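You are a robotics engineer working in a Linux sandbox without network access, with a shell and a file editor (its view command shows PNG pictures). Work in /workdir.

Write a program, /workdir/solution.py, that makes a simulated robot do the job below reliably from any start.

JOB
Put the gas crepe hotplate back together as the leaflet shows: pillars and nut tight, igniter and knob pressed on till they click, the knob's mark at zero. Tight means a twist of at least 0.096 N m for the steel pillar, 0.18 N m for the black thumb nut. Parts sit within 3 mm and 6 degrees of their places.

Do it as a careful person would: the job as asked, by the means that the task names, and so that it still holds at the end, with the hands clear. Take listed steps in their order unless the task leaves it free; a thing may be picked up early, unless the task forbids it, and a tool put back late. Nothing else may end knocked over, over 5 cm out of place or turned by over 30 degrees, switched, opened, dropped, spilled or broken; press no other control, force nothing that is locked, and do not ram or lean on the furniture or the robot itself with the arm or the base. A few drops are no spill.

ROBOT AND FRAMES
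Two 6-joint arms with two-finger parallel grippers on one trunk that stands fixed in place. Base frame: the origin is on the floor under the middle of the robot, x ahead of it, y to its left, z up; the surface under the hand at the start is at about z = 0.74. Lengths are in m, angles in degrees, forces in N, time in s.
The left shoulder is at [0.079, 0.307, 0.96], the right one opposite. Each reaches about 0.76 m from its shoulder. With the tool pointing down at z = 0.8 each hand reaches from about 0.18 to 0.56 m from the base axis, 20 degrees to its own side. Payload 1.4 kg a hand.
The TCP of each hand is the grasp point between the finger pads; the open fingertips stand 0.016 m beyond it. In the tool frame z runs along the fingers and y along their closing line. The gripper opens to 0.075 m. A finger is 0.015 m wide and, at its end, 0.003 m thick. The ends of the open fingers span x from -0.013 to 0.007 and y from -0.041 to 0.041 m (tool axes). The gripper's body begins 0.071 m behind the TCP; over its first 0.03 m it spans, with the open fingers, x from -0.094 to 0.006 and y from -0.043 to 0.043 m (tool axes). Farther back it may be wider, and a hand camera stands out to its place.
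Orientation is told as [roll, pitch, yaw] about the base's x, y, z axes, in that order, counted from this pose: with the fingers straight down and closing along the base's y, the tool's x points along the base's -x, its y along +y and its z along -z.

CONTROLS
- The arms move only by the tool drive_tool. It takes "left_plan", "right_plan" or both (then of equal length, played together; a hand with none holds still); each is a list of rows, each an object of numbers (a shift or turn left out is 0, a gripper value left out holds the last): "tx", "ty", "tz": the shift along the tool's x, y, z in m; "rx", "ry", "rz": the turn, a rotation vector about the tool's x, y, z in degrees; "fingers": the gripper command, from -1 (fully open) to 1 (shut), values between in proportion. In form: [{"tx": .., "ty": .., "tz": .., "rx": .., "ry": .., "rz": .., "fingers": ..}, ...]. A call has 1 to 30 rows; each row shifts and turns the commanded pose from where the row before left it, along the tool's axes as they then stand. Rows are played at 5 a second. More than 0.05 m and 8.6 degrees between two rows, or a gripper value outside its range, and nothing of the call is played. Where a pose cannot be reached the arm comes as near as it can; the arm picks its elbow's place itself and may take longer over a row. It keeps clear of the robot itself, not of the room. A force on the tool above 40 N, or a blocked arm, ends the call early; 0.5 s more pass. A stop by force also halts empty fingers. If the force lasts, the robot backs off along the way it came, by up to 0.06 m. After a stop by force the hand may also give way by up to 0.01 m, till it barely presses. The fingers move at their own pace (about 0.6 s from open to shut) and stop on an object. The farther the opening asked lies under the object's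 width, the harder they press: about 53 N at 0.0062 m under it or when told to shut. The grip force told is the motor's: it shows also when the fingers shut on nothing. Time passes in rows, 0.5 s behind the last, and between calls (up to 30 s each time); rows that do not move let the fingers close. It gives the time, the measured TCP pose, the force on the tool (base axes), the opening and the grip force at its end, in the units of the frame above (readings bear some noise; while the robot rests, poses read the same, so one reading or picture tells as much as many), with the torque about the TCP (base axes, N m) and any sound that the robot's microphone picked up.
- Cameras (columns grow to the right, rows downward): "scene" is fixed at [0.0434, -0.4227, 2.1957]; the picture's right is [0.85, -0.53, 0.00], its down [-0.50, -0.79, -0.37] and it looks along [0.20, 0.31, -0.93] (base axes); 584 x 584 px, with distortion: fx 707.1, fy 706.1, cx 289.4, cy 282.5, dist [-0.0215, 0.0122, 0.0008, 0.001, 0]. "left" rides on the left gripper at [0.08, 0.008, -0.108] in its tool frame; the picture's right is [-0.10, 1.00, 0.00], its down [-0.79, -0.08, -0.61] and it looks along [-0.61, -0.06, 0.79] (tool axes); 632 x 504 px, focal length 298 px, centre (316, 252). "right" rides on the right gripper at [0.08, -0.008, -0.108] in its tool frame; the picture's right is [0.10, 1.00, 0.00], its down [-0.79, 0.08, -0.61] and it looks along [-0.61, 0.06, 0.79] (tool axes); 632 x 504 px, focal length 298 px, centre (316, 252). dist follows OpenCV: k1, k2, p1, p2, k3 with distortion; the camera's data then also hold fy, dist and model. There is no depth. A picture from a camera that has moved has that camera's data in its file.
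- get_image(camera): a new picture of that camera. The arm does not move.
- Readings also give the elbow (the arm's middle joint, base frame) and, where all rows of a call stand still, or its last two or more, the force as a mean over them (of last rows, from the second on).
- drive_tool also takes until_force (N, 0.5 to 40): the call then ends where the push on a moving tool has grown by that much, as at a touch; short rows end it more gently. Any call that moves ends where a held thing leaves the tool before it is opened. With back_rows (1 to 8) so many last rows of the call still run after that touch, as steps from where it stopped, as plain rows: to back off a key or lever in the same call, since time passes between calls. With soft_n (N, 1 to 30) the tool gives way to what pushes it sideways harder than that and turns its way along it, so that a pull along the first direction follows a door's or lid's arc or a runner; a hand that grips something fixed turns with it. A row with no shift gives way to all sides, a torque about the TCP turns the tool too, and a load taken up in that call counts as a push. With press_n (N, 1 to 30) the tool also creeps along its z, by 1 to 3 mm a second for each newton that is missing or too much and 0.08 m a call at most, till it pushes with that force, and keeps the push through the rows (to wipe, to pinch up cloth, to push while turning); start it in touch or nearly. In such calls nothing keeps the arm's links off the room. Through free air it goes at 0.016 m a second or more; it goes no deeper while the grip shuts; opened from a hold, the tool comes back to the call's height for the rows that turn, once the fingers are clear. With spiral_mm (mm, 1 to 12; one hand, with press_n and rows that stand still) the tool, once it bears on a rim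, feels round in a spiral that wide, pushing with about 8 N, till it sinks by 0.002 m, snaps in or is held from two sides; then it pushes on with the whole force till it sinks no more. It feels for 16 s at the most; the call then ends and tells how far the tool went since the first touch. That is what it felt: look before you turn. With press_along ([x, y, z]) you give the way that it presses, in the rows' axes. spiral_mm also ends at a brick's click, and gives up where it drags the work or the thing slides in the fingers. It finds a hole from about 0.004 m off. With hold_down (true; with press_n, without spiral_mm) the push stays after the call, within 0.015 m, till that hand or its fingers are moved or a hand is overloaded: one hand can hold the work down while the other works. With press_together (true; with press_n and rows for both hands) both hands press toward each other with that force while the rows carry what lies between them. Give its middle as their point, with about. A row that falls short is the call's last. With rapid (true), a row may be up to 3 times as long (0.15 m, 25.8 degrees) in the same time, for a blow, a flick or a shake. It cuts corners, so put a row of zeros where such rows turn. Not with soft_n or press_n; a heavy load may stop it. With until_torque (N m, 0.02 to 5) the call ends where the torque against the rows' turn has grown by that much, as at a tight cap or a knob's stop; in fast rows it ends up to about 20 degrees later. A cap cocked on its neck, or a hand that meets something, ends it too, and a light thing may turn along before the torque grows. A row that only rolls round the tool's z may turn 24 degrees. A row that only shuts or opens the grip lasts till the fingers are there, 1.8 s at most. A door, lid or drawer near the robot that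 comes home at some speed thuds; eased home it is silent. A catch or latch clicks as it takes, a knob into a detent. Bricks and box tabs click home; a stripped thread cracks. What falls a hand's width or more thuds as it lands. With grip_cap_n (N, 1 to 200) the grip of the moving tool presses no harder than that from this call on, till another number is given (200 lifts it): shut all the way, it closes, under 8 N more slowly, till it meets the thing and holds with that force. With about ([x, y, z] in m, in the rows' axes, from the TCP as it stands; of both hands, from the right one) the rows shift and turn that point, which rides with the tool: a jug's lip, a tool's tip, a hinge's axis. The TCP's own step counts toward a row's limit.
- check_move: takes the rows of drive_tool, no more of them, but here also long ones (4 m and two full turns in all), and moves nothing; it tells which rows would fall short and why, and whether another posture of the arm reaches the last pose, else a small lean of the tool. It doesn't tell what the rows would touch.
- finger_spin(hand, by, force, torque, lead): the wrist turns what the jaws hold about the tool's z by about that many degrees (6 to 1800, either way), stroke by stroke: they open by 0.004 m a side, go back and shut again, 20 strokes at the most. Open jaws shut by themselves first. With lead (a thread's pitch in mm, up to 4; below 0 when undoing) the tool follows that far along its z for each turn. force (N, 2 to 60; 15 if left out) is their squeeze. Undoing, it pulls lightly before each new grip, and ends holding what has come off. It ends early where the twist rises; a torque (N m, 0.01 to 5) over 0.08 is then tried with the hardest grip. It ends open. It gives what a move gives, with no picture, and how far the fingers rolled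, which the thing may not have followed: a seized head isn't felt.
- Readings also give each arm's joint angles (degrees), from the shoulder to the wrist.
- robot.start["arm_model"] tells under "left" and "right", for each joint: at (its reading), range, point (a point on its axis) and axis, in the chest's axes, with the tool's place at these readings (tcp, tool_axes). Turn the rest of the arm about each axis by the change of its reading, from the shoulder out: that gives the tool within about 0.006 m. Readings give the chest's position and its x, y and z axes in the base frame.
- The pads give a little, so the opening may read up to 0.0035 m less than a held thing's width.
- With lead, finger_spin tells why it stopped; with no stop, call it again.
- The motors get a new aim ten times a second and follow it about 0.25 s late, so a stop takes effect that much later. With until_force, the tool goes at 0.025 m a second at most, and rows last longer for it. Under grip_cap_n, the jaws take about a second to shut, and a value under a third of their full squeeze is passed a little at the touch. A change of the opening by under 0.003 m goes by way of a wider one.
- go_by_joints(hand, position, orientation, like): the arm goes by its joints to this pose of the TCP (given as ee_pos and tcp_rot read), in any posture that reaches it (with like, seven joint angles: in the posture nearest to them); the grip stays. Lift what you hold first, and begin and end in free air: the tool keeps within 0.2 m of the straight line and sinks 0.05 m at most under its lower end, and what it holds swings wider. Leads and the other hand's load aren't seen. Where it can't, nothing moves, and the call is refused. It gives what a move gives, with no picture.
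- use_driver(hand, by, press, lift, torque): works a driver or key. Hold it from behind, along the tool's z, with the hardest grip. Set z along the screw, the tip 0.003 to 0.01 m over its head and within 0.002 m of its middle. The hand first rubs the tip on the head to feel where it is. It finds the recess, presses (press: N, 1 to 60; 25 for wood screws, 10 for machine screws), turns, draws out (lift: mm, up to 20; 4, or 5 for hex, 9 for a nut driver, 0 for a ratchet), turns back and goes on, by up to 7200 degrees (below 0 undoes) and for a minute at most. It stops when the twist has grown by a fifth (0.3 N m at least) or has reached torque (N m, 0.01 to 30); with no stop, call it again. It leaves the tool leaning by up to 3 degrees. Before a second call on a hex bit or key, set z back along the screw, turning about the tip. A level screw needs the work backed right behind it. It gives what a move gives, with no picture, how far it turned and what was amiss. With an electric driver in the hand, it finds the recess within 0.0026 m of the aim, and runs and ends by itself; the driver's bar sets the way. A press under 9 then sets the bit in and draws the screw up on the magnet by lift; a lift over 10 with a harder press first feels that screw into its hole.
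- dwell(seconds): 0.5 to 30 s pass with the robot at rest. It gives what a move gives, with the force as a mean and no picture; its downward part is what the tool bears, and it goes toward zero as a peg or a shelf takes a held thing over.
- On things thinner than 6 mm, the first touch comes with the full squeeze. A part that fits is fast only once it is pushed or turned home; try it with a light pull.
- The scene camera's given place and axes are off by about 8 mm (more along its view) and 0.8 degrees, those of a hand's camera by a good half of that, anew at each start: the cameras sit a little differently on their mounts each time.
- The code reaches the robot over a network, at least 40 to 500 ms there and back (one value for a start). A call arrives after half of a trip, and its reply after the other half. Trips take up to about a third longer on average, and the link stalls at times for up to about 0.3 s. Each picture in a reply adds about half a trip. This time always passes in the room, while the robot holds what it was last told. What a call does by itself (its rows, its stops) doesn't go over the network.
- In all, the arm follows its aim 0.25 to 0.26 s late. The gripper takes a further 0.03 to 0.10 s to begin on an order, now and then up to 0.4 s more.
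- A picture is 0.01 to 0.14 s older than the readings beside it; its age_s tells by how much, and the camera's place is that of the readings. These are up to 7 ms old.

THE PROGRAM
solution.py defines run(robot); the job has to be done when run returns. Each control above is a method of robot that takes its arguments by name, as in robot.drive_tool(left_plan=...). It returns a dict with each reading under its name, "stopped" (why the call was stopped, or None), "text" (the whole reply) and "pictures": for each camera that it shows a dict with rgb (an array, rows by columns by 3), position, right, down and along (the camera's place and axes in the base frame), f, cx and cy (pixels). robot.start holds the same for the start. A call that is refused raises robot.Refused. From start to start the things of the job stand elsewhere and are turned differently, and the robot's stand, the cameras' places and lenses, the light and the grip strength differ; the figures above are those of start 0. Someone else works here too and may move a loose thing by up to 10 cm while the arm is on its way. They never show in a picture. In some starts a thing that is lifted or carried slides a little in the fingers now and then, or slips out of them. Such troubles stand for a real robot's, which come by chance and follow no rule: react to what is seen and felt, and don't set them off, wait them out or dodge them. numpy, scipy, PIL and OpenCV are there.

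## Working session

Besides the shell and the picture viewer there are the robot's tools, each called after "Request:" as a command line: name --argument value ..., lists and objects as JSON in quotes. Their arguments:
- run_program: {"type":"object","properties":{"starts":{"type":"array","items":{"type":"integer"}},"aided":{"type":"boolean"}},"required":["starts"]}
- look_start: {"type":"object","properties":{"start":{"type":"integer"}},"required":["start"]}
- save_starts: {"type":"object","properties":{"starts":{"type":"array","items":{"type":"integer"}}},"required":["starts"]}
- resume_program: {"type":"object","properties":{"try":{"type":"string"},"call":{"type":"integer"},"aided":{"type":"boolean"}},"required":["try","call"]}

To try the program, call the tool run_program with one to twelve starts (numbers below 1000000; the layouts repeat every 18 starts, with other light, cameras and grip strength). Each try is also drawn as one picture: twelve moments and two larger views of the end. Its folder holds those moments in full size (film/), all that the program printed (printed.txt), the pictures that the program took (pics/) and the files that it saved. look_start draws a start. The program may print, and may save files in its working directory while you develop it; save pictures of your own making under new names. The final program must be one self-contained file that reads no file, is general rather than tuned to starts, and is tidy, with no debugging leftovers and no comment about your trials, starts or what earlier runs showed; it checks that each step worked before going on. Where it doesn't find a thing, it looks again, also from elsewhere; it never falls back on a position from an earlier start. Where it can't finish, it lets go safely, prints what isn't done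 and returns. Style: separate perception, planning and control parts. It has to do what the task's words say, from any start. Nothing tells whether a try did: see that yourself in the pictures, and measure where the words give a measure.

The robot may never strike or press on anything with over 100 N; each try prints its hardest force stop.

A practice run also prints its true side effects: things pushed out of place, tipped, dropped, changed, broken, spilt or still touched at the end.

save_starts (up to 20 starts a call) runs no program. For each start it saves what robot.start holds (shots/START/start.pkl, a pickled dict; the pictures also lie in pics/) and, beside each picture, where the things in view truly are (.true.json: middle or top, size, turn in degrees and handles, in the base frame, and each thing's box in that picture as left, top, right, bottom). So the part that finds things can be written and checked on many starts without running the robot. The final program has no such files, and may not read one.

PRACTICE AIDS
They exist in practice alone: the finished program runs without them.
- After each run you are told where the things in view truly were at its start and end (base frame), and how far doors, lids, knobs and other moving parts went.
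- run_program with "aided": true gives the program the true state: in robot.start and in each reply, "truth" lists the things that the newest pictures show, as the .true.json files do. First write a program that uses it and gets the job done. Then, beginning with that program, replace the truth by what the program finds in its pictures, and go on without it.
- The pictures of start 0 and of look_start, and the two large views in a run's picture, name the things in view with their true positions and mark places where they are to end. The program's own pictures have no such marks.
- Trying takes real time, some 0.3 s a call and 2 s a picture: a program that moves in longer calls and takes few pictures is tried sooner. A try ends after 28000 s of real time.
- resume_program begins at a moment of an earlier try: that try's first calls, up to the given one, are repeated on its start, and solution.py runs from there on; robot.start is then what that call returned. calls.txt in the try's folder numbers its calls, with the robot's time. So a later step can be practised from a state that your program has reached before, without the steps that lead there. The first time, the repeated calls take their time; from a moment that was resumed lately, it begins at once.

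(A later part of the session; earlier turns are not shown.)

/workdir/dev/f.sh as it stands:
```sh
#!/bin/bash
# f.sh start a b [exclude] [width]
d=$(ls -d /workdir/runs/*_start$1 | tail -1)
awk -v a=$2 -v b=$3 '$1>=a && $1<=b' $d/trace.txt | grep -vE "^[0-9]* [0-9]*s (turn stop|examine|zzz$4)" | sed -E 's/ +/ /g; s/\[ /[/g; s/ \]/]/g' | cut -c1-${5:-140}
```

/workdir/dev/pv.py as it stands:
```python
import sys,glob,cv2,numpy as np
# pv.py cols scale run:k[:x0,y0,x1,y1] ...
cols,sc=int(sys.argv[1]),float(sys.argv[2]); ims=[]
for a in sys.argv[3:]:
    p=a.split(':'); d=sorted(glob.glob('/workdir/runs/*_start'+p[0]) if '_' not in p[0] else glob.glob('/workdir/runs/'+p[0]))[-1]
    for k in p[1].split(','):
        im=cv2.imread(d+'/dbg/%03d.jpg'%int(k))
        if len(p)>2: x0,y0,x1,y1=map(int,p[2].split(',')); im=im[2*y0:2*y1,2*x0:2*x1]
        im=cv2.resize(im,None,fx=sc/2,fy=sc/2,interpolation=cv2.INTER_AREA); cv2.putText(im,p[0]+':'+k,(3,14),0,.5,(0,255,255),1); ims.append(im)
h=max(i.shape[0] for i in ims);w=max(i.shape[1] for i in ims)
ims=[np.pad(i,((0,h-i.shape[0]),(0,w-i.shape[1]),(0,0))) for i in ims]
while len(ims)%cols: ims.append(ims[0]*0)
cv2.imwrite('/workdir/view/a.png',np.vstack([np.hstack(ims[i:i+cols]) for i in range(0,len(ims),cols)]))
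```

```bash
cd /workdir; cat src/k_space.py; sed -n '/^def forward/,$p' src/a_kin.py
```

```text
# ======================================================================================
# Planning: free space, paths and places to look from
# ======================================================================================

FAR, OWN_MARGIN, LEAST_BEND = 0.03, 0.02, 34.0
SIGHT_LINE = np.array([-math.sin(math.radians(20)), 0.0, math.cos(math.radians(20))])


def finger_balls():
    """Balls (x, y, z, radius) that fill one finger, y counted from its pad."""
    balls = []
    for z, thickness in ((16, 3), (9, 3.6), (1, 4.6), (-9, 6), (-20, 9.5), (-33, 14), (-48, 19), (-64, 23)):
        r = thickness / 2
        front, back = 6 - 0.04 * z - r, -12 - 0.66 * (16 - z) + r
        balls += [(x, r, z, r) for x in np.linspace(back, front, 2 + int((front - back) / max(7, thickness)))]
    return np.array(balls) / 1000


def hand_balls():
    """Balls that fill the gripper's body, its rail, the camera on its bracket and the wrist."""
    balls = [(x, y, z, 18) for x in (-76, -55, -33, -12) for y in (-25, 0, 25) for z in (-89, -115, -140)]
    balls += [(x, y, -84, 13) for x in (-70, -45, -20, 0) for y in (-52, 52)]
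    balls += [(x, y, z, 12) for x, z in ((83, -112), (70, -126)) for y in (-18, -6, 6, 18)]
    balls += [(48, 0, -135, 14), (24, 0, -140, 16), (-44, 0, -170, 40), (-44, 0, -215, 40)]
    return np.array(balls) / 1000


FINGER_BALLS, HAND_BALLS = finger_balls(), hand_balls()


def gripper_balls(opening):
    finger = FINGER_BALLS + [0, opening / 2, 0, 0]
    return np.concatenate([finger, finger * [1, -1, 1, 1], HAND_BALLS])


def load_balls(kind, in_tool):
    """Balls round a held thing, in the tool's frame."""
    if isinstance(kind, Turned):
        points, radius = np.outer(np.linspace(0.005, kind.height - 0.005, 5), UP), kind.radius
    else:
        points, radius = np.array([bearing(a) * r * kind.radius for a in range(0, 360, 12) for r in (0.3, 0.6, 0.95)]), 0.008
    return np.c_[in_tool.apply(points), np.full(len(points), radius)]


def rest_pose(hand):
    yaw = 40 * SIDE[hand]
    return Pose(arm_base(hand) + bearing(yaw) * 0.24 + UP * 0.02, tool_axes(yaw))


# What each hand can meet of the robot itself: the deck, the upper arms, and the other hand at rest.
DECK = Block(*DECK_CORNERS)
OWN_PARTS = {hand: [DECK, Drum(0.1, 0.96, 1.3, rest_pose(OTHER[hand]).p)] + [Drum(0.06, 0.86, 1.3, arm_base(side)) for side in HANDS]
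             for hand in HANDS}


def own_gaps(hand, balls, poses):
    """For each pose, how far these balls are outside the margin that the robot keeps from itself."""
    points = np.array([pose.apply(balls[:, :3]) for pose in poses])
    gaps, near = np.full(len(poses), FAR), points[..., 0].min(1) < 0.4
    if near.any():
        gaps[near] = (np.min([solid.distance(points[near]) for solid in OWN_PARTS[hand]], 0) - balls[:, 3]).min(1) - OWN_MARGIN
    return gaps


class Space:
    """The table and the things on it, as obstacles, and the hands' poses that have met with trouble."""

    def __init__(self, table, things, shunned=()):
        self.table, self.things, self.shunned = table, list(things), shunned

    def without(self, *things):
        return Space(self.table, [t for t in self.things if t not in things], self.shunned)

    def troubles(self, hand, pose):
        return sum(who == hand and length(other.p - pose.p) < 0.1 and np.trace(other.R.T @ pose.R) > 2.85 for who, other in self.shunned)

    def gaps(self, balls, poses):
        """For each pose, the least gap of these balls to the things, and that to the table."""
        points = np.array([pose.apply(balls[:, :3]) for pose in poses])
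        radii = np.broadcast_to(balls[:, 3], points.shape[:2])
        gaps, above = np.full(radii.shape, FAR), points[..., 2] - radii - self.table
        for thing in self.things:
            if thing.pose.tilt < 45:
                near = ((above < thing.pose.p[2] - self.table + thing.kind.height + FAR)
                        & (np.hypot(*np.moveaxis(points[..., :2] - thing.pose.p[:2], -1, 0)) - radii < thing.kind.radius + FAR))
            else:
                near = np.linalg.norm(points - thing.middle, axis=-1) - radii < thing.kind.height + FAR
            if near.any():
                gaps[near] = np.minimum(gaps[near], thing.distance(points[near]) - radii[near])
        return gaps.min(1), above.min(1)

    def clearance(self, balls, poses):
        return float(np.min(self.gaps(balls, poses)))


def within_reach(linkage, pose, anchor=None):
    """The pose, drawn in as far as the elbow needs and pushed out from the robot's own parts.

    No more is asked of it than holds for the anchor, a pose from which it was raised."""
    hand, balls = linkage.hand, gripper_balls(0.04)
    bend = min(LEAST_BEND, linkage.joints(anchor)[2] - 0.1) if anchor else LEAST_BEND
    gap = min(0.0, own_gaps(hand, balls, [anchor])[0] - 1e-4) if anchor else 0.0
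    for _ in range(100):
        if linkage.joints(pose)[2] < bend:
            pose = pose.shifted(unit((arm_base(hand) - pose.p) * [1, 1, 0]) * 0.001)
        elif own_gaps(hand, balls, [pose])[0] < gap:
            pose = pose.shifted([0.002, 0.0, 0.0])
        else:
            break
    return pose


def between(linkage, first, last):
    """Poses along the straight way in joint space."""
    a, b = clamped(linkage.joints(first)), clamped(linkage.joints(last))
    count = 2 + int(np.max(np.abs(b - a) * [1, 1, 1, 0.5, 0.5, 0.3]) / 1.5)
    return [linkage.pose(a + (b - a) * t) for t in np.linspace(0, 1, count)]


def column(linkage, pose, height, step=0.025):
    """Poses from this one up to a height, as straight as the arm allows."""
    rises = np.linspace(0, height - pose.p[2], 2 + int(max(height - pose.p[2], 0) / step))[1:]
    return [within_reach(linkage, pose.raised(rise), pose if rise < 0.04 else None) for rise in rises if rise > 0.001]


def crossings(linkage, first, last):
    """Ways from one pose to another: the straight one, then ways that swing out from the robot's chest."""
    yield [first, last]
    middle = linkage.pose(clamped((linkage.joints(first) + linkage.joints(last)) / 2))
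    for out in (0.05, 0.1) if middle.p[0] < 0.35 else ():
        yield [first, middle.shifted([out, 0.0, 0.0]), last]


def plan_path(linkage, start, goal, space, balls, margin=0.018):
    """Up, across and down again, at the lowest height that keeps the margins; it halts at the corners."""
    best, best_room = None, -math.inf
    for height in min(start.p[2], goal.p[2]) + np.arange(0, 0.3, 0.015):
        up, down = column(linkage, start, height), column(linkage, goal, height)
        for way in crossings(linkage, ([start] + up)[-1], ([goal] + down)[-1]):
            poses = [pose for a, b in zip(way, way[1:]) for pose in between(linkage, a, b)]
            own = own_gaps(linkage.hand, balls, poses)
            room = min(space.clearance(balls, poses) - margin, own.min() - min(own[0], own[-1], 0.0) + 0.003)
            if room > best_room:
                best, best_room = up + up[-1:] + way[1:-1] + down[-1:] + down[::-1] + [goal], room
            if room >= 0:
                return best
    return best


def plan_look(linkage, target, distance, space, earlier=(), steep=1.0, floor=0.0, side=None):
    """A tool pose whose camera sees the target from about that distance, unlike the earlier poses, and if it can from a side."""
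    hand, balls, options = linkage.hand, gripper_balls(MAX_OPENING), []
    toward, others = heading(target - arm_base(hand)), [linkage.joints(pose) for pose in earlier]
    leans, turns = (range(-40, 45, 10), range(-75, 76, 15)) if side is None else (range(-60, 45, 10), range(-105, 106, 15))
    for scale, lean, turn in itertools.product((1, 1.25, 1.55, 1.9, 2.4, 3.0), leans, turns):
        R = tool_axes(toward + turn, lean)
        pose = Pose(target - R @ (SIGHT_LINE * distance * scale + MOUNT[hand].p), R)
        q = linkage.joints(pose)
        if joint_margin(q) > 5 and q[2] > LEAST_BEND and pose.p[2] > space.table + floor:
            likeness = max((1 - min(length((q - other) * [1, 1, 1, 1, 1, 0.6]) / 55, 1) for other in others), default=0)
            slant = ((lean + 10) / 50) ** 2 if side is None else (angle_between(-R @ SIGHT_LINE, side) / 30) ** 2
            options.append((2 * math.log(scale) + steep * slant + 0.2 * (turn / 75) ** 2 + 3 * likeness, pose))
    for _, pose in sorted(options, key=lambda option: option[0]):
        sight = np.linspace(pose.apply(MOUNT[hand].p), target + [-0.01, 0.0, 0.0], 20)
        if space.clearance(balls, [pose]) > 0.025 and own_gaps(hand, balls, [pose])[0] > 0.005 and DECK.distance(sight).min() > 0:
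            return pose
    return None
def forward(hand, q):
    """The tool's pose for six joint angles."""
    s = SIDE[hand]
    swivel = rot_z(-s * q[0])
    elbow = arm_base(hand) + swivel[:, 0] * 0.02 + swivel @ rot_y(q[1])[:, 2] * UPPER_ARM
    knuckle = elbow + swivel @ rot_y(q[1] + q[2] - 90) @ FOREARM
    pitched = swivel @ rot_y(q[1] + q[2] + q[3] - 180)
    R = pitched @ rot_x(s * (q[4] - 90)) @ rot_z(s * q[5]) @ TOOL_DOWN
    return Pose(knuckle - pitched[:, 2] * WRIST_LINK + R @ WRIST_TO_TCP, R)


def inverse(hand, tool):
    """Joint angles (elbow up) for a tool pose; a pose too far off gives the stretched arm."""
    s = SIDE[hand]
    w = tool.p - tool.R @ WRIST_TO_TCP - arm_base(hand)
    swivel = heading(w)
    M = rot_z(-swivel) @ tool.R @ TOOL_DOWN
    pitch = math.degrees(math.atan2(M[0, 2], M[2, 2]))
    lean = -math.degrees(math.asin(float(np.clip(M[1, 2], -1, 1))))
    roll = math.degrees(math.atan2(M[1, 0], M[1, 1]))
    ahead = math.hypot(w[0], w[1]) - 0.02 + WRIST_LINK * math.sin(math.radians(pitch))
    above = w[2] + WRIST_LINK * math.cos(math.radians(pitch))
    c = (ahead ** 2 + above ** 2 - UPPER_ARM ** 2 - FOREARM_LENGTH ** 2) / (2 * UPPER_ARM * FOREARM_LENGTH)
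    c = min(1.0, max(-1.0, c))
    bend = math.acos(c)
    q2 = math.degrees(math.atan2(ahead, above)
                      - math.atan2(FOREARM_LENGTH * math.sin(bend), UPPER_ARM + FOREARM_LENGTH * c))
    q3 = math.degrees(bend) + FOREARM_BEND
    return np.array([-s * swivel, q2, q3, pitch + 180 - q2 - q3, 90 + s * lean, s * roll])


def clamped(q):
    return np.clip(q, JOINT_RANGE[:, 0] + 0.8, JOINT_RANGE[:, 1] - 0.8)


def joint_margin(q):
    """Degrees left to the nearest joint limit or to the stretched elbow."""
    return float(min((q - JOINT_RANGE[:, 0]).min(), (JOINT_RANGE[:, 1] - q).min(), (q[2] - FOREARM_BEND - 8) / 2))


class Linkage:
    """An arm's true kinematics, between its joint readings and the tool's real pose.

    The errors are six joint offsets, and the shift (mm) and tilt (degrees) of the arm's footing.
    The drift is what a picture has shown of the remaining error at the present place."""

    TIP = Pose([0.0006, 0.0, 0.0018])

    def __init__(self, hand, errors, drift=Pose()):
        self.hand, self.offsets = hand, errors[:6]
        tilted = Pose().turned(rot_vec([errors[8], errors[9] - 0.8, 0]), arm_base(hand))
        self.footing = drift @ tilted.shifted([0.002 + errors[6] / 1000, errors[7] / 1000, 0])
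        self.unfooting, self.untip = self.footing.inv(), self.TIP.inv()

    def deviation(self, q):
        """True minus read angles: the offsets and the sag under the arm's own weight."""
        upper, fore, lean, side, roll = np.radians([q[1], q[1] + q[2] - FOREARM_BEND, 180 - q[1] - q[2] - q[3], q[4] - 90, q[5]])
        wrist = math.sin(lean) - 0.1 * math.cos(lean) * math.cos(roll)
        return self.offsets + [0, 0.2 + 0.34 * (math.sin(upper) + 0.6 * math.sin(fore) + 0.17 * math.sin(lean)), 0.18,
                               0.58 * wrist + 0.15 * math.tanh(12 * wrist), -0.38 * math.cos(lean) * math.sin(side), 0]

    def pose(self, q):
        return self.footing @ forward(self.hand, q + self.deviation(q)) @ self.TIP

    def joints(self, pose):
        q = inverse(self.hand, self.unfooting @ pose @ self.untip)
        return q - self.deviation(q - self.offsets)


def read_pose(reply, hand):
    roll, pitch, yaw = reply[hand + "_tcp_rot"]
    return Pose(reply[hand + "_ee_pos"], rot_z(yaw) @ rot_y(pitch) @ rot_x(roll) @ TOOL_DOWN)


def tool_axes(yaw, lean=0.0):
    """Axes of a tool whose fingers lean by so many degrees from straight down toward the heading yaw."""
    return rot_z(yaw) @ rot_y(-lean) @ TOOL_DOWN
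```

```bash
cd /workdir; dev/f.sh 134 280 318 '|stroke |lower [1-9]|press' 130; echo; dev/f.sh 134 400 472 '|stroke |lower [1-9]|press|dab|watch' 130 | head -24
```

```text
287 718s check True 0.52/71 [-0.1 -0.2 0.7 -0.1 0.1 -0.] tru [-0.4 -0.3 0.7] T0 Y-75 z40 #25
287 718s == steel pillar left True cost 4.4 lean 21/70 [403.9 453.1 750.4] 
289 729s watch 0.51/58 [1.9 -1.4 0.1 -0. 0. -0.2] tru [-0.5 -2.2 1.] T90 Y167 z-4 #26
291 732s watch 0.53/58 [0. -0. -0.3 0. -0. 0.1] tru [-0.5 -2.2 0.8] T90 Y167 z-4 #27
294 741s down [0.5 0.3 -0.3 -0.1 -0. 0.] q [-39.7 69.1 52.1 74.1 74. 35.6] 
295 742s grip 17.0 32.0 
296 742s in hand 0.87|0.85/40 [-0.1 0.4 -0.4 -0. -0.4 -0.6] #28
297 744s lifted [-1. -1.1 -9.1 -0.1 0.1 -0.] [-1.3, -1.2, -2.1] 
300 755s in hand 0.55|0.71/42 [8.5 -0.8 1.9 0.1 -3.9 1.4] SLID #29
300 755s sight True drift [-1.3 -0.7 -1.3 0. 0.1 -0.] part [2.1 2.2 25.6 1.5 -2.4 1.2] tru [8. -1.9 1.6] T2 Y49 z64 
302 758s in hand 0.40|0.44/42 [-0.2 -0. -0.1 -0.1 0.1 0.] #30
302 758s sight True drift [-1.7 -0.9 -0.9 0. 0.1 0.] part [-0.8 0.4 17. 0.1 -0. 0.] tru [7.5 -1.8 1.] T3 Y48 z55 
303 760s over [0.1 0.9 14. 0.1 0.1 0.2] q [46.7 46.2 91.9 -16.8 127.2 23.4] 
305 765s dab [-1.5 1.4] [1.6 -1.6 13.4 -0.8 -0.6 -0.2] 
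306 768s dab [-2.2 2.2] [-2.7 2.1 7.3 -0. 0.4 -0.2] 
307 770s lower -2.7 [0.4 -0.4 1.5 -0.1 -0.2 -0.2] 
308 771s lower -4.5 [1. 0.1 1.9 0.1 -0.3 0.1] 
311 776s strokes right 455.0 315.0 29.999999999999993 
314 788s sight True [-0.1 -0.4 -0.5 0. 0.2 0.] 
316 790s sight True [0.4 -1.1 -0.6 0. 0.2 -0.] 
317 794s down [0.1 0.6 1.6 0.3 -0.2 -0.1] q [20.2 61.6 44.4 64.7 60.9 -70.8] 
318 795s !! a steel pillar is not where it was 

400 940s lower -3.0 [0.9 -0.3 3.1 -0.1 -0.3 0.2] 
401 941s lower -5.0 [1. -0.3 1.4 -0. -0.2 0.2] 
406 949s check True 0.90/43 [0.3 0. 1.9 0.1 0. -0.] tru [0.8 -0.6 1.4] T0 Y-131 z40 #45
406 949s == blue drip shield right True cost 4.4 lean 45/45 [755.4 -214.8 740.1] 
412 965s down [0.5 -0. 0.2 -0. -0.1 0.1] q [3.9 74.5 44.4 18.9 108.3 32.1] 
413 966s grip 2.7 54.1 
414 966s in hand 0.49|0.48/75 [-1.3 -0. -0.1 -0.1 -0.2 0.9] #48
415 968s lifted [-11.3 -0.7 -22.9 -0.2 2.9 -0.] [-5.0, 0.0, -3.2] 
417 974s in hand 0.50|0.49/75 [-0.2 -0.2 -0.6 -0.5 0. 0.1] #49
417 974s sight True drift [-0.1 -1.5 -0.6 -0.1 -0.2 0.1] part [-6.7 -5.6 64.2 -2. 1.3 0.2] tru [5. 5.7 -0.8] T3 Y157 z101 
420 980s in hand 0.47|0.50/75 [-0.7 -0.2 -0.6 -0.5 0.3 0.4] #50
420 980s sight True drift [-2.1 -1.2 -0. -0. 0.2 0.3] part [-1.1 -0.8 62.5 -0.1 0.6 0.4] tru [3.5 4.2 0.5] T0 Y157 z101 
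421 983s over [0.2 0.9 58.2 0. -0.1 -0.] q [20.5 54.8 60.4 20.8 78.6 1.9] 
438 1026s in hand 0.46|0.45/75 [-1.1 -0.2 -0.6 -0.5 0.4 0.7] #51
438 1026s sight True drift [-1.2 -0.3 -1. 0. 0. 0.2] part [0.1 -0.1 60. 0.2 0.1 0.1] tru [4.6 4.9 1.] T0 Y157 z99 
440 1032s over [0.2 0.5 58.9 0.1 -0.3 0.2] q [20.4 54.3 61. 20.5 78.4 1.7] 
457 1075s in hand 0.51|0.46/75 [-0.8 -0.2 -0.7 -0.6 0.2 0.5] #52
457 1075s sight True drift [-1.4 -0.5 -1.2 -0. 0.1 0.2] part [0.4 -0. 61.6 -0.1 -0.2 -0.3] tru [4.9 5. 0.6] T1 Y157 z100 
458 1078s over [-0. -0.4 56.6 0.1 0.1 0.1] q [20.2 54.8 60.4 21.1 78.1 1.7] 
472 1116s !! a blue drip shield does not go on 
```

```bash
cd /workdir; python3 dev/pv.py 4 1.0 134:28,29,30:130,60,500,420 133:53:130,60,500,420 134:46,48,49,51:130,60,500,420
```

```text
(no output)
```

View /workdir/view/a.png

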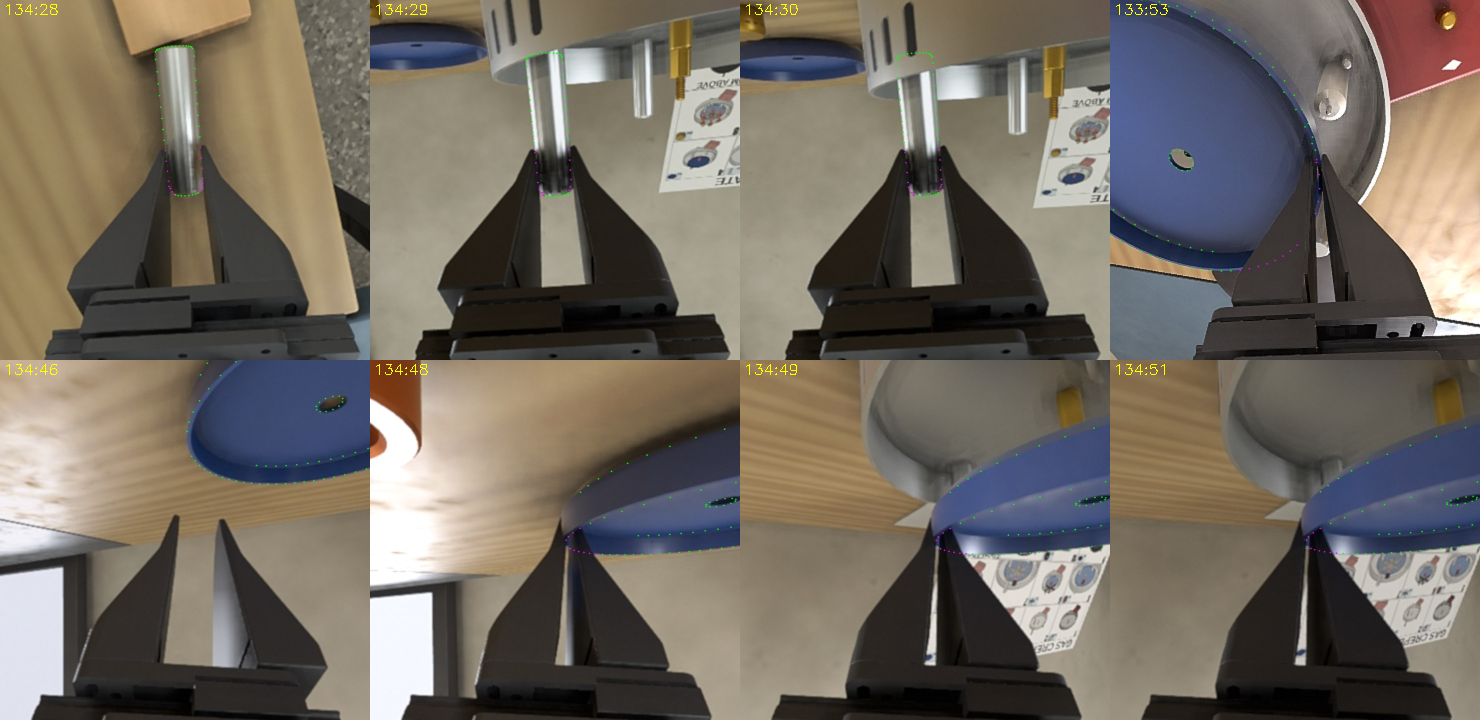

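```bash
cd /workdir; grep -l spiral dev/*.py runs/*/solution.py 2>/dev/null | head; dev/f.sh 139 385 464 '|stroke |lower [1-9]|press|dab' 125 | grep -vE "in hand .*#[0-9]+xx" | head -30; echo; dev/f.sh 135 608 692 '|stroke |press|dab' 125 | head -40
```

```text
dev/exA.py
runs/006_start0/solution.py
388 1096s lower -4.1 [-1. 1.1 0.7 0.3 -0.2 0.3] 
389 1098s lower -7.0 [-0.5 1.2 1.2 0.3 -0.2 0.3] 
393 1103s check True 0.55/44 [1.2 0.3 -0.3 0. 0.1 0.] tru [1.7 0. -0.8] T0 Y-54 z44 #45
393 1103s == star burner right True cost 4.1 lean 50/50 [665.9 -556.5 739.5] 
396 1111s watch 0.67/214 [1.7 -1.2 0.7 -0.1 0.2 0.] tru [-1.4 -3.7 -2.] T0 Y-112 z0 #46
399 1117s watch 0.71/232 [-0. 0.5 1.1 -0.1 0.1 -0.1] tru [-1.4 -3.2 -0.9] T0 Y-112 z0 #47
400 1121s down [-0.3 -1. -0.4 0. -0.1 0.1] q [-29.6 72.5 48.2 10.9 59.9 -25.5] 
401 1122s grip 33.7 49.8 
402 1122s in hand 0.62|0.74/179 [-2.6 0. -0.7 -0.1 0.1 -0.3] #48
405 1129s lifted [-1.1 1.8 -9.1 0.4 0.3 0.2] [-5.0, 3.0, -3.9] 
408 1138s in hand 0.73|0.75/181 [0. 0.1 -0.1 -0. 0.1 0.1] #49
408 1138s sight True drift [-0.4 2.1 -3.1 0. 0.1 0.] part [-0.8 3.1 51.9 0.1 0.1 0.2] tru [0.7 -0.2 -1.1] T0 Y-88 z116 
410 1142s in hand 0.74|0.74/180 [0. 0. -0.1 -0. 0.1 0.] #50
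410 1142s sight True drift [-4.8 11.2 12.3 5.1 2.3 0.1] part [-2.9 5.7 51.6 5. 2.3 0.1] tru [-2. 5.5 14.5] T0 Y-88 z100 
413 1151s over [6.7 2. 44.2 0.8 -1.8 -0.] q [21.8 28.6 109.6 -15. 83.2 -8.8] 
428 1189s in hand 0.68|0.69/180 [-0.1 0.1 -0.1 0.2 0.3 0.1] #51
428 1189s sight False drift [-4.8 11.2 12.3 5.1 2.3 0.1] part [3.8 2. 43.3 0.7 -0.6 0.2] tru [-2.8 3.6 11.3] T5 Y-88 z87 
431 1198s over [4.3 2.3 42.1 0.6 -1.3 0.1] q [21.9 28.7 109.9 -14.9 83.4 -8.9] 
446 1236s in hand 0.67|0.68/180 [-0.1 0.1 -0.1 0.2 0.5 0.2] #52
446 1236s sight False drift [-4.8 11.2 12.3 5.1 2.3 0.1] part [4. 1.2 41.3 0.6 -0.7 0.1] tru [-3.7 3.8 9.3] T5 Y-88 z87 
449 1245s over [4.2 1.5 41. 0.6 -1.2 -0.1] q [21.9 28.7 110.2 -15.3 83.5 -8.7] 
461 1278s !! a star burner does not go on 
462 1283s !! the right arm stopped: stopped in row 20 (right hand): the held thing left the tool; the commanded pose is now t

609 1644s in hand 0.59|0.53/59 [0.7 0.7 -2.4 1.1 -0.4 0.2] #110
609 1644s sight False drift [0. 0. 0. 0. 0. 0.] part [0.7 -4.1 33.5 0.3 -0.4 0.1] tru [0. -1.2 2.4] T1 Y-89 z130 
611 1648s in hand 0.54|0.75/58 [1.7 -0.9 0.8 1.2 1.8 -0.3] SLID #111
611 1648s sight False drift [0. 0. 0. 0. 0. 0.] part [1.5 -1.3 18.6 -0.1 2. -0.9] tru [2.7 -0.3 6.6] T1 Y-90 z111 
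614 1657s over [1.4 -0.1 11.9 -0. -0.4 0.1] q [20.1 44. 67.7 49.1 83.4 24.] 
615 1659s lower 1.9 [1.9 -0.1 8.6 -0.4 -0.5 0.2] 
616 1661s lower -4.0 [2.3 -3.6 9. -1.2 -0.8 -0.1] 
630 1698s in hand 0.40|0.53/60 [-2.6 -0.8 -0.6 -0.3 2. -0.7] SLID #112
630 1698s sight False drift [0. 0. 0. 0. 0. 0.] part [-2.3 -0.9 12.3 -0.4 1.8 -0.9] tru [13.8 -4.7 6.3] T2 Y-95 z100 
633 1706s over [-0.4 0.1 12.7 0.2 -0.3 -0.2] q [20.5 42. 70.8 46.7 84.9 24.7] 
634 1708s lower 2.7 [0.5 -2.5 9.9 -0.7 -0.5 -0.2] 
635 1710s lower -4.0 [0.3 -2.7 10.4 -1.2 -0.6 -0.1] 
649 1747s in hand 0.52|0.59/61 [-0.9 0.3 -0.4 0.1 -0.5 -0.6] #113
649 1747s sight False drift [0. 0. 0. 0. 0. 0.] part [-1.2 0.1 12.3 0. -0.5 -0.5] tru [13.1 -4.9 7.3] T5 Y-94 z94 
651 1753s over [0.4 0.7 11.6 0.3 -0. 0.] q [20.3 42.7 69.6 47.8 84.7 25.3] 
652 1756s lower 1.6 [0.8 -1.8 10.4 -0.8 -0.3 -0.4] 
663 1787s !! a baking plate does not go on 
666 1796s in hand 0.48|0.85/58 [-8.6 3.4 -5.1 0.9 -4.3 -4.8] SLID #114
669 1801s in hand 0.74|0.80/58 [4.3 -0.4 -0.6 -0.3 -2.5 1.1] #115
670 1805s over [-0.7 0. 5. -0. -0.1 -0.1] q [-30.9 58. 66. 45.2 78. 7.1] 
671 1807s lower -5.0 [1.2 0.7 2.1 0.3 -0.5 -0.1] 
672 1808s lower -6.0 [1.9 0.8 2.4 0.1 -0.5 0.2] 
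681 1825s body 3 3 [494.6 -24.8 739.6] -0.24688667845884996 
681 1825s == baking plate left True cost 3.9 lean 18/18 [540. 400. 739.7] 
683 1831s watch 0.73/109 [11.3 6.5 -0.1 -0.1 0.2 2.6] tru [6.3 2.4 -0.1] T0 Y-55 z0 #116
685 1834s watch 0.76/93 [-0. -0.3 -0. -0.1 -0. -0.2] tru [6.3 2.1 -0.1] T0 Y-55 z0 #117
686 1838s down [0.6 -0.1 0.5 0.1 -0.2 -0.] q [-30. 56.5 70.3 38.6 79.7 6.4] 
687 1839s grip 5.6 55.8 
688 1839s in hand 0.54|0.66/59 [0.6 -1.2 -0.4 0.3 0.5 1.6] #118
691 1846s lifted [4.1 -1.7 -1.7 -1. -0.6 0.] [0.5, -1.1, -7.9] 
692 1853s !! the left arm stopped: stopped in row 29 (left hand): the held thing left the tool; the commanded pose is now the
```

```bash
cd /workdir; grep -n spiral dev/exA.py | cut -c1-220; grep -iE "spiral|felt|feel" runs/006_start0/printed.txt | head -8 | cut -c1-300; dev/f.sh 140 458 525 '|stroke |lower|press' 115 | awk '!/dab/ || ++n<=5'; echo; dev/f.sh 141 512 580 '|stroke |lower|press|dab' 115 | head -16
```

```text
26:    a.play([{}]*3,press_n=6,spiral_mm=3); show(a,'spiral'); print(a.reply['text'][:300]); a.picture()
48 spiral p [-46.46  85.22 103.89] yaw -21.6 tilt 2.5 F [-2.8  1.   8.6] M [-0.06, -0.06, 0.07] w 17.0 g 25.1 None {'the left tool went since the first touch': [0.0, 0.0005, -0.0003]}
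459 1352s watch 0.48/54 [2.1 4.5 0.1 0. 0. -0.] tru [2.9 2.9 0.] T0 Y16 z0 #74
461 1355s watch 0.50/52 [-0.1 -0.7 0.1 0. -0. -0.] tru [2.8 2.2 0.1] T0 Y16 z0 #75
464 1364s down [-0.7 0.3 -1.5 -0. 0. 0.1] q [23.6 85.3 28.8 11.7 75.8 -6.1] 
465 1366s grip 24.7 16.2 
466 1366s in hand 0.40|0.64/22 [-3.1 0.6 -0.5 -0.7 0.8 -1.7] #76
467 1368s lifted [-5.2 -2.3 -14.2 -0.6 1.4 -0.] [-4.0, -1.7, -1.4] 
469 1375s in hand 0.55|0.89/19 [-7. -0.2 1.2 0.8 -0.4 -1.4] SLID #77
469 1375s sight True drift [1. -0.6 -1.3 0.1 -0.2 -0.1] part [-1.3 -9.3 27.9 -0.3 1.4 -1.6] tru [-0.2 -7. -0.7] T1 
469 1375s burner 0.65/91 [-0.7 1.4 0.1 0. -0.1 0.] #78
472 1381s in hand 0.37|0.50/14 [-3.2 0.5 6.5 1.9 0.9 -0.4] SLID #79
472 1381s sight True drift [0.9 -0.8 -1.3 0. -0.2 -0.] part [-0. -4.1 19.8 -0.9 2. -0.3] tru [1.5 -12.3 6.2] T0 Y67
472 1381s burner 0.71/94 [-0.7 0.7 0.3 -0. 0.1 0.3] #80
475 1390s over [-0. 0.6 15.3 0.3 -0.3 0.2] q [37.1 58.7 60.8 17.4 47.6 -35.3] 
477 1395s dab [-0.4 -1.4] [1.2 -1.1 14.1 0.7 -0.5 0.1] 
478 1398s dab [-1.4 -0.9] [0.9 0.5 14.1 0.6 -0.7 -0.2] 
479 1401s dab [-2.4 -1.1] [-1.1 1.4 14.4 0.7 -0.6 0.2] 
480 1404s dab [-2.3 -2.2] [0.1 -0.3 14.8 0.8 -0.6 -0.] 
481 1408s dab [-3.2 -2.2] [-1.8 -0.1 13.9 0.5 -0.6 -0.] 
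490 1429s in hand 0.00|0.50/16 [0.3 -0.5 6.8 -0. -0.5 -0.4] SLID #81
490 1429s sight True drift [0.2 -0.7 -1.4 -0.1 -0. -0.] part [-2.4 0.3 21.5 0.2 0.2 -0.4] tru [-0.3 -10.8 11.9] T4 
490 1429s burner 0.68/90 [-1.5 1. -0.1 -0.1 0.1 0.1] #82
493 1438s over [-4.1 3.6 12.3 0. 0.4 0.8] q [37.6 60.2 59.4 18.7 47.4 -36.1] 
508 1478s in hand 0.00|0.42/24 [1.6 -1. -3.7 3.1 -5.4 -1.5] SLID #83
508 1478s sight False drift [0.2 -0.7 -1.4 -0.1 -0. -0.] part [-0.1 3.6 12.9 5.6 3.2 -1.1] tru [3.8 -13. 8.2] T4 Y7
508 1478s burner 0.64/92 [0.2 -1.4 -0.2 -0.2 0.1 -0.4] #84
511 1487s over [2.5 -0.9 19.4 0.6 -0.6 -0.3] q [38. 59.4 55.9 25.7 52.6 -41.1] 
525 1525s !! a brass flame cap does not go on 

514 1496s search brass flame cap 0.13 [337.1 -106.7 740.4] 0.0 0.7022303170264905 tru [-0.4 1.4 -0.1] T0 Y-37 z0 
514 1496s == brass flame cap left True cost 2.2 lean 37/37 [418.9 -165. 740.4] 
518 1509s watch 0.78/54 [-0.1 -0.7 0.3 -0. -0. -0.] tru [-0.7 0.3 0.2] T0 Y-53 z0 #70
521 1514s watch 0.70/54 [-0.3 0.7 0.2 0. -0. -0.] tru [-1. 1. 0.3] T0 Y-53 z0 #71
523 1521s down [0.6 0. 0.2 -0.1 -0.1 0.1] q [50.4 60.5 68.6 16.8 84. -7.5] 
524 1523s grip 24.8 17.5 
525 1523s in hand 0.67|0.85/33 [-3.2 -0.1 0.5 1.1 0.6 1.1] #72
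526 1525s lifted [-2.5 2.3 -8.5 0.8 0.6 0.] [0.2, -0.7, -1.1] 
528 1532s in hand 0.79|0.73/34 [0.2 -0. -0.2 -0.2 -0.8 -0.] #73
528 1532s sight True drift [-0.5 -0.3 -0.4 -0. -0. -0.] part [-2.1 0.5 34.2 -0.2 -0.2 0.] tru [-2.1 1.6 0.6] T1 Y-1
528 1532s burner 0.60/124 [0.2 0.2 -0. 0. 0. 3.5] #74
530 1535s in hand 0.74|0.74/34 [0.1 0.1 -0.2 -0. -0.6 -0.] #75
530 1535s sight True drift [-0.5 0.3 -0.3 -0. -0. -0.] part [-0.8 0.2 14.1 0.3 0.3 0.] tru [-1.8 1.7 0.5] T1 Y-11 z
530 1535s burner 0.58/134 [0.1 0.4 0. 0. -0. 3.4] #76
533 1544s over [-1.4 0.7 10.1 0.3 0.3 -0.2] q [24. 58.9 51.9 35.6 92.7 5.1] 
549 1586s in hand 0.23|0.73/34 [0.7 -1.1 -0.8 -4.6 14.5 0.7] SLID #77
```

```bash
cd /workdir; python3 dev/pv.py 4 1.7 140:75,76,77,79:200,120,420,330 141:71,72,75,77:200,120,420,330 135:109,110,111,112:200,120,420,330
```

```text
(no output)
```

View /workdir/view/a.png

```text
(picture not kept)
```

```bash
cd /workdir; sed -n '/^class Outline/,$p' src/b_vision.py | head -190
```

```text
class Outline:
    """Edge samples of a shape: points, tangents, outward directions and edge styles."""

    def __init__(self, points, tangents, outward, style):
        self.points = np.asarray(points, float).reshape(-1, 3)
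        self.tangents = np.broadcast_to(tangents, self.points.shape)
        self.outward = np.broadcast_to(outward, self.points.shape)
        self.style = np.broadcast_to(np.asarray(style, np.float32), (len(self.points), 4))

    def __add__(self, other):
        return Outline(*(np.concatenate(pair) for pair in zip(self.fields(), other.fields())))

    def __len__(self):
        return len(self.points)

    def fields(self):
        return self.points, self.tangents, self.outward, self.style

    def where(self, keep):
        return Outline(*(field[keep] for field in self.fields()))

    def moved(self, pose):
        return Outline(pose.apply(self.points), self.tangents @ pose.R.T, self.outward @ pose.R.T, self.style)


def joined(outlines):
    return Outline(*(np.concatenate(fields) for fields in zip(*(o.fields() for o in outlines))))


def circle(radius, z, style, count, start=0.0, end=360.0, centre=(0.0, 0.0)):
    a = np.radians(start + (end - start) * (np.arange(count) + 0.5) / count)
    radial = np.stack([np.cos(a), np.sin(a), 0 * a], 1)
    return Outline(radial * radius + [centre[0], centre[1], z], np.cross(UP, radial), radial, style)


def segment(a, b, outward, style, count):
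    a, b = np.asarray(a, float), np.asarray(b, float)
    t = (np.arange(count)[:, None] + 0.5) / count
    return Outline(a + (b - a) * t, unit(b - a), outward, style)


def polygon(corners, z, style, count):
    """A level polygon, its corners listed counter-clockwise."""
    corners = np.c_[corners, np.full(len(corners), z)]
    return joined([segment(a, b, np.cross(b - a, UP), style, count)
                   for a, b in zip(corners, np.roll(corners, -1, 0))])


def facing_arc(eye, radius, centre=(0.0, 0.0)):
    """Heading and half width of the side of an upright cylinder that the eye sees."""
    d = eye[:2] - np.asarray(centre)
    return heading(d), math.degrees(math.acos(min(1.0, radius / max(length(d), 1e-6))))


def flanks(eye, radius, low, high, style, count, centre=(0.0, 0.0)):
    """The two straight silhouette lines of an upright cylinder."""
    toward, half = facing_arc(eye, radius, centre)
    lines = []
    for n in (bearing(toward - half), bearing(toward + half)):
        foot = n * radius + [centre[0], centre[1], 0]
        lines.append(segment(foot + UP * low, foot + UP * high, n, style, count))
    return joined(lines)


def rod(eye, a, b, radius, style, count):
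    """The two silhouette lines of a thin round rod from a to b."""
    a, b = np.asarray(a, float), np.asarray(b, float)
    n = unit(np.cross(b - a, eye - a))
    return joined([segment(a + n * s * radius, b + n * s * radius, n * s, style, count) for s in (-1, 1)])


def edge_normals(view, outline):
    """Pixels and outward picture normals of an outline given in the camera's axes."""
    uv = view.pixels(outline.points)
    along = unit(view.pixels(outline.points + outline.tangents * 1e-4) - uv)
    normal = along[..., ::-1] * [1, -1]
    out = view.pixels(outline.points + unit(outline.outward) * 1e-4) - uv
    return uv, normal * np.where((normal * out).sum(-1, keepdims=True) < 0, -1, 1)


def edge_strength(step, style):
    """Strength of colour steps (inside minus outside) for each sample's style."""
    weighted = step * style[..., :3]
    return np.where(style[..., 3] > 0, np.maximum(weighted.sum(-1), 0), np.sqrt((weighted ** 2).sum(-1)))


class Edges:
    """Edges found in a view beside the samples of an outline."""

    def __init__(self, view, outline, to_camera, reach):
        seen = outline.moved(to_camera)
        uv, normal = edge_normals(view, seen)
        keep = view.shows(uv) & (seen.points[:, 2] > 0.02)
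        uv, normal, style = uv[keep], normal[keep], outline.style[keep]
        steps = np.arange(-reach - 1, reach + 1.01, 0.5)
        line = uv[:, None] + normal[:, None] * steps[:, None]
        side = (normal[:, ::-1] * [1, -1])[:, None] * 1.2
        profile = (view.sample(line) + view.sample(line + side) + view.sample(line - side)) / 3
        strength = edge_strength(profile[:, :-2] - profile[:, 2:], style[:, None]) * view.shows(line[:, 1:-1])
        inner = strength[:, 1:-1]
        peaks = inner * (inner >= strength[:, :-2]) * (inner >= strength[:, 2:])
        best = np.argmax(peaks * np.exp(-0.7 * (steps[2:-2] / reach) ** 2), 1)
        rows = np.arange(len(uv))
        before, at, after = (strength[rows, best + k] for k in range(3))
        offset = steps[2:-2][best] + 0.25 * np.clip((before - after) / np.minimum(before - 2 * at + after, -1e-6), -1, 1)
        self.view, self.kept = view, keep
        self.points, self.normal = outline.points[keep], normal
        self.found = uv + normal * offset[:, None]
        self.weight = np.clip((peaks[rows, best] - 1.5) / 5.0, 0, 1)

    def misses(self, to_camera):
        return ((self.view.pixels(to_camera.apply(self.points)) - self.found) * self.normal).sum(1)

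    def support(self, to_camera, within=1.0):
        """How many samples lie on a clear edge."""
        return float((self.weight * (np.abs(self.misses(to_camera)) < within)).sum())


def fit_edges(sights, x, mean, spread, reaches, noise=0.6):
    """Fits parameters x so that outlines lie on the edges of their views.

    A sight is (view, outline for an eye, camera-from-shape pose for parameters). The prior is
    mean and spread. Returns the parameters, the information of the edges alone, and the number
    of samples that agree and that were in sight."""
    x, spread = np.array(x, float), np.asarray(spread, float)
    prior = np.diag(1 / spread ** 2)
    for reach in reaches:
        found = [(Edges(view, outline(place(x).inv().p), place(x), reach), place) for view, outline, place in sights]
        weight = np.concatenate([edges.weight for edges, _ in found])

        def misses(at):
            return np.concatenate([edges.misses(place(at)) for edges, place in found])

        r = misses(x)
        J = np.stack([(misses(x + step) - r) / 0.01 for step in np.eye(len(x)) * 0.01], 1)
        dx = np.zeros(len(x))
        for scale in np.geomspace(reach / 1.5, max(reach / 6, 0.45), 6):
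            w = weight / (1 + ((r + J @ dx) / scale) ** 2) ** 2 / max(noise, scale) ** 2
            information = J.T @ (J * w[:, None])
            dx = -np.linalg.solve(information + prior, J.T @ (w * r) + prior @ (x - mean))
        x = x + dx
    agree = sum(edges.support(place(x)) for edges, place in found)
    return x, information, agree, len(weight)


def edge_score(view, uv, normal, style, width, full):
    """For each sample, 0 to 1: is there an edge within about width pixels? NaN where hidden."""
    step = view.sample(uv - normal * width, width) - view.sample(uv + normal * width, width)
    return np.where(view.shows(uv), np.minimum(edge_strength(step, style) / full, 1), np.nan)


def placement_scores(view, outline, poses, width, unseen=0.3, full=14.0):
    """Mean edge score of an outline at each of many camera-from-shape poses."""
    R, p = np.array([pose.R for pose in poses]), np.array([pose.p for pose in poses])
    seen = SimpleNamespace(points=outline.points @ R.transpose(0, 2, 1) + p[:, None],
                           tangents=outline.tangents @ R.transpose(0, 2, 1),
                           outward=outline.outward @ R.transpose(0, 2, 1))
    uv, normal = edge_normals(view, seen)
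    return np.nan_to_num(edge_score(view, uv, normal, outline.style, width, full), nan=unseen).mean(1)
```

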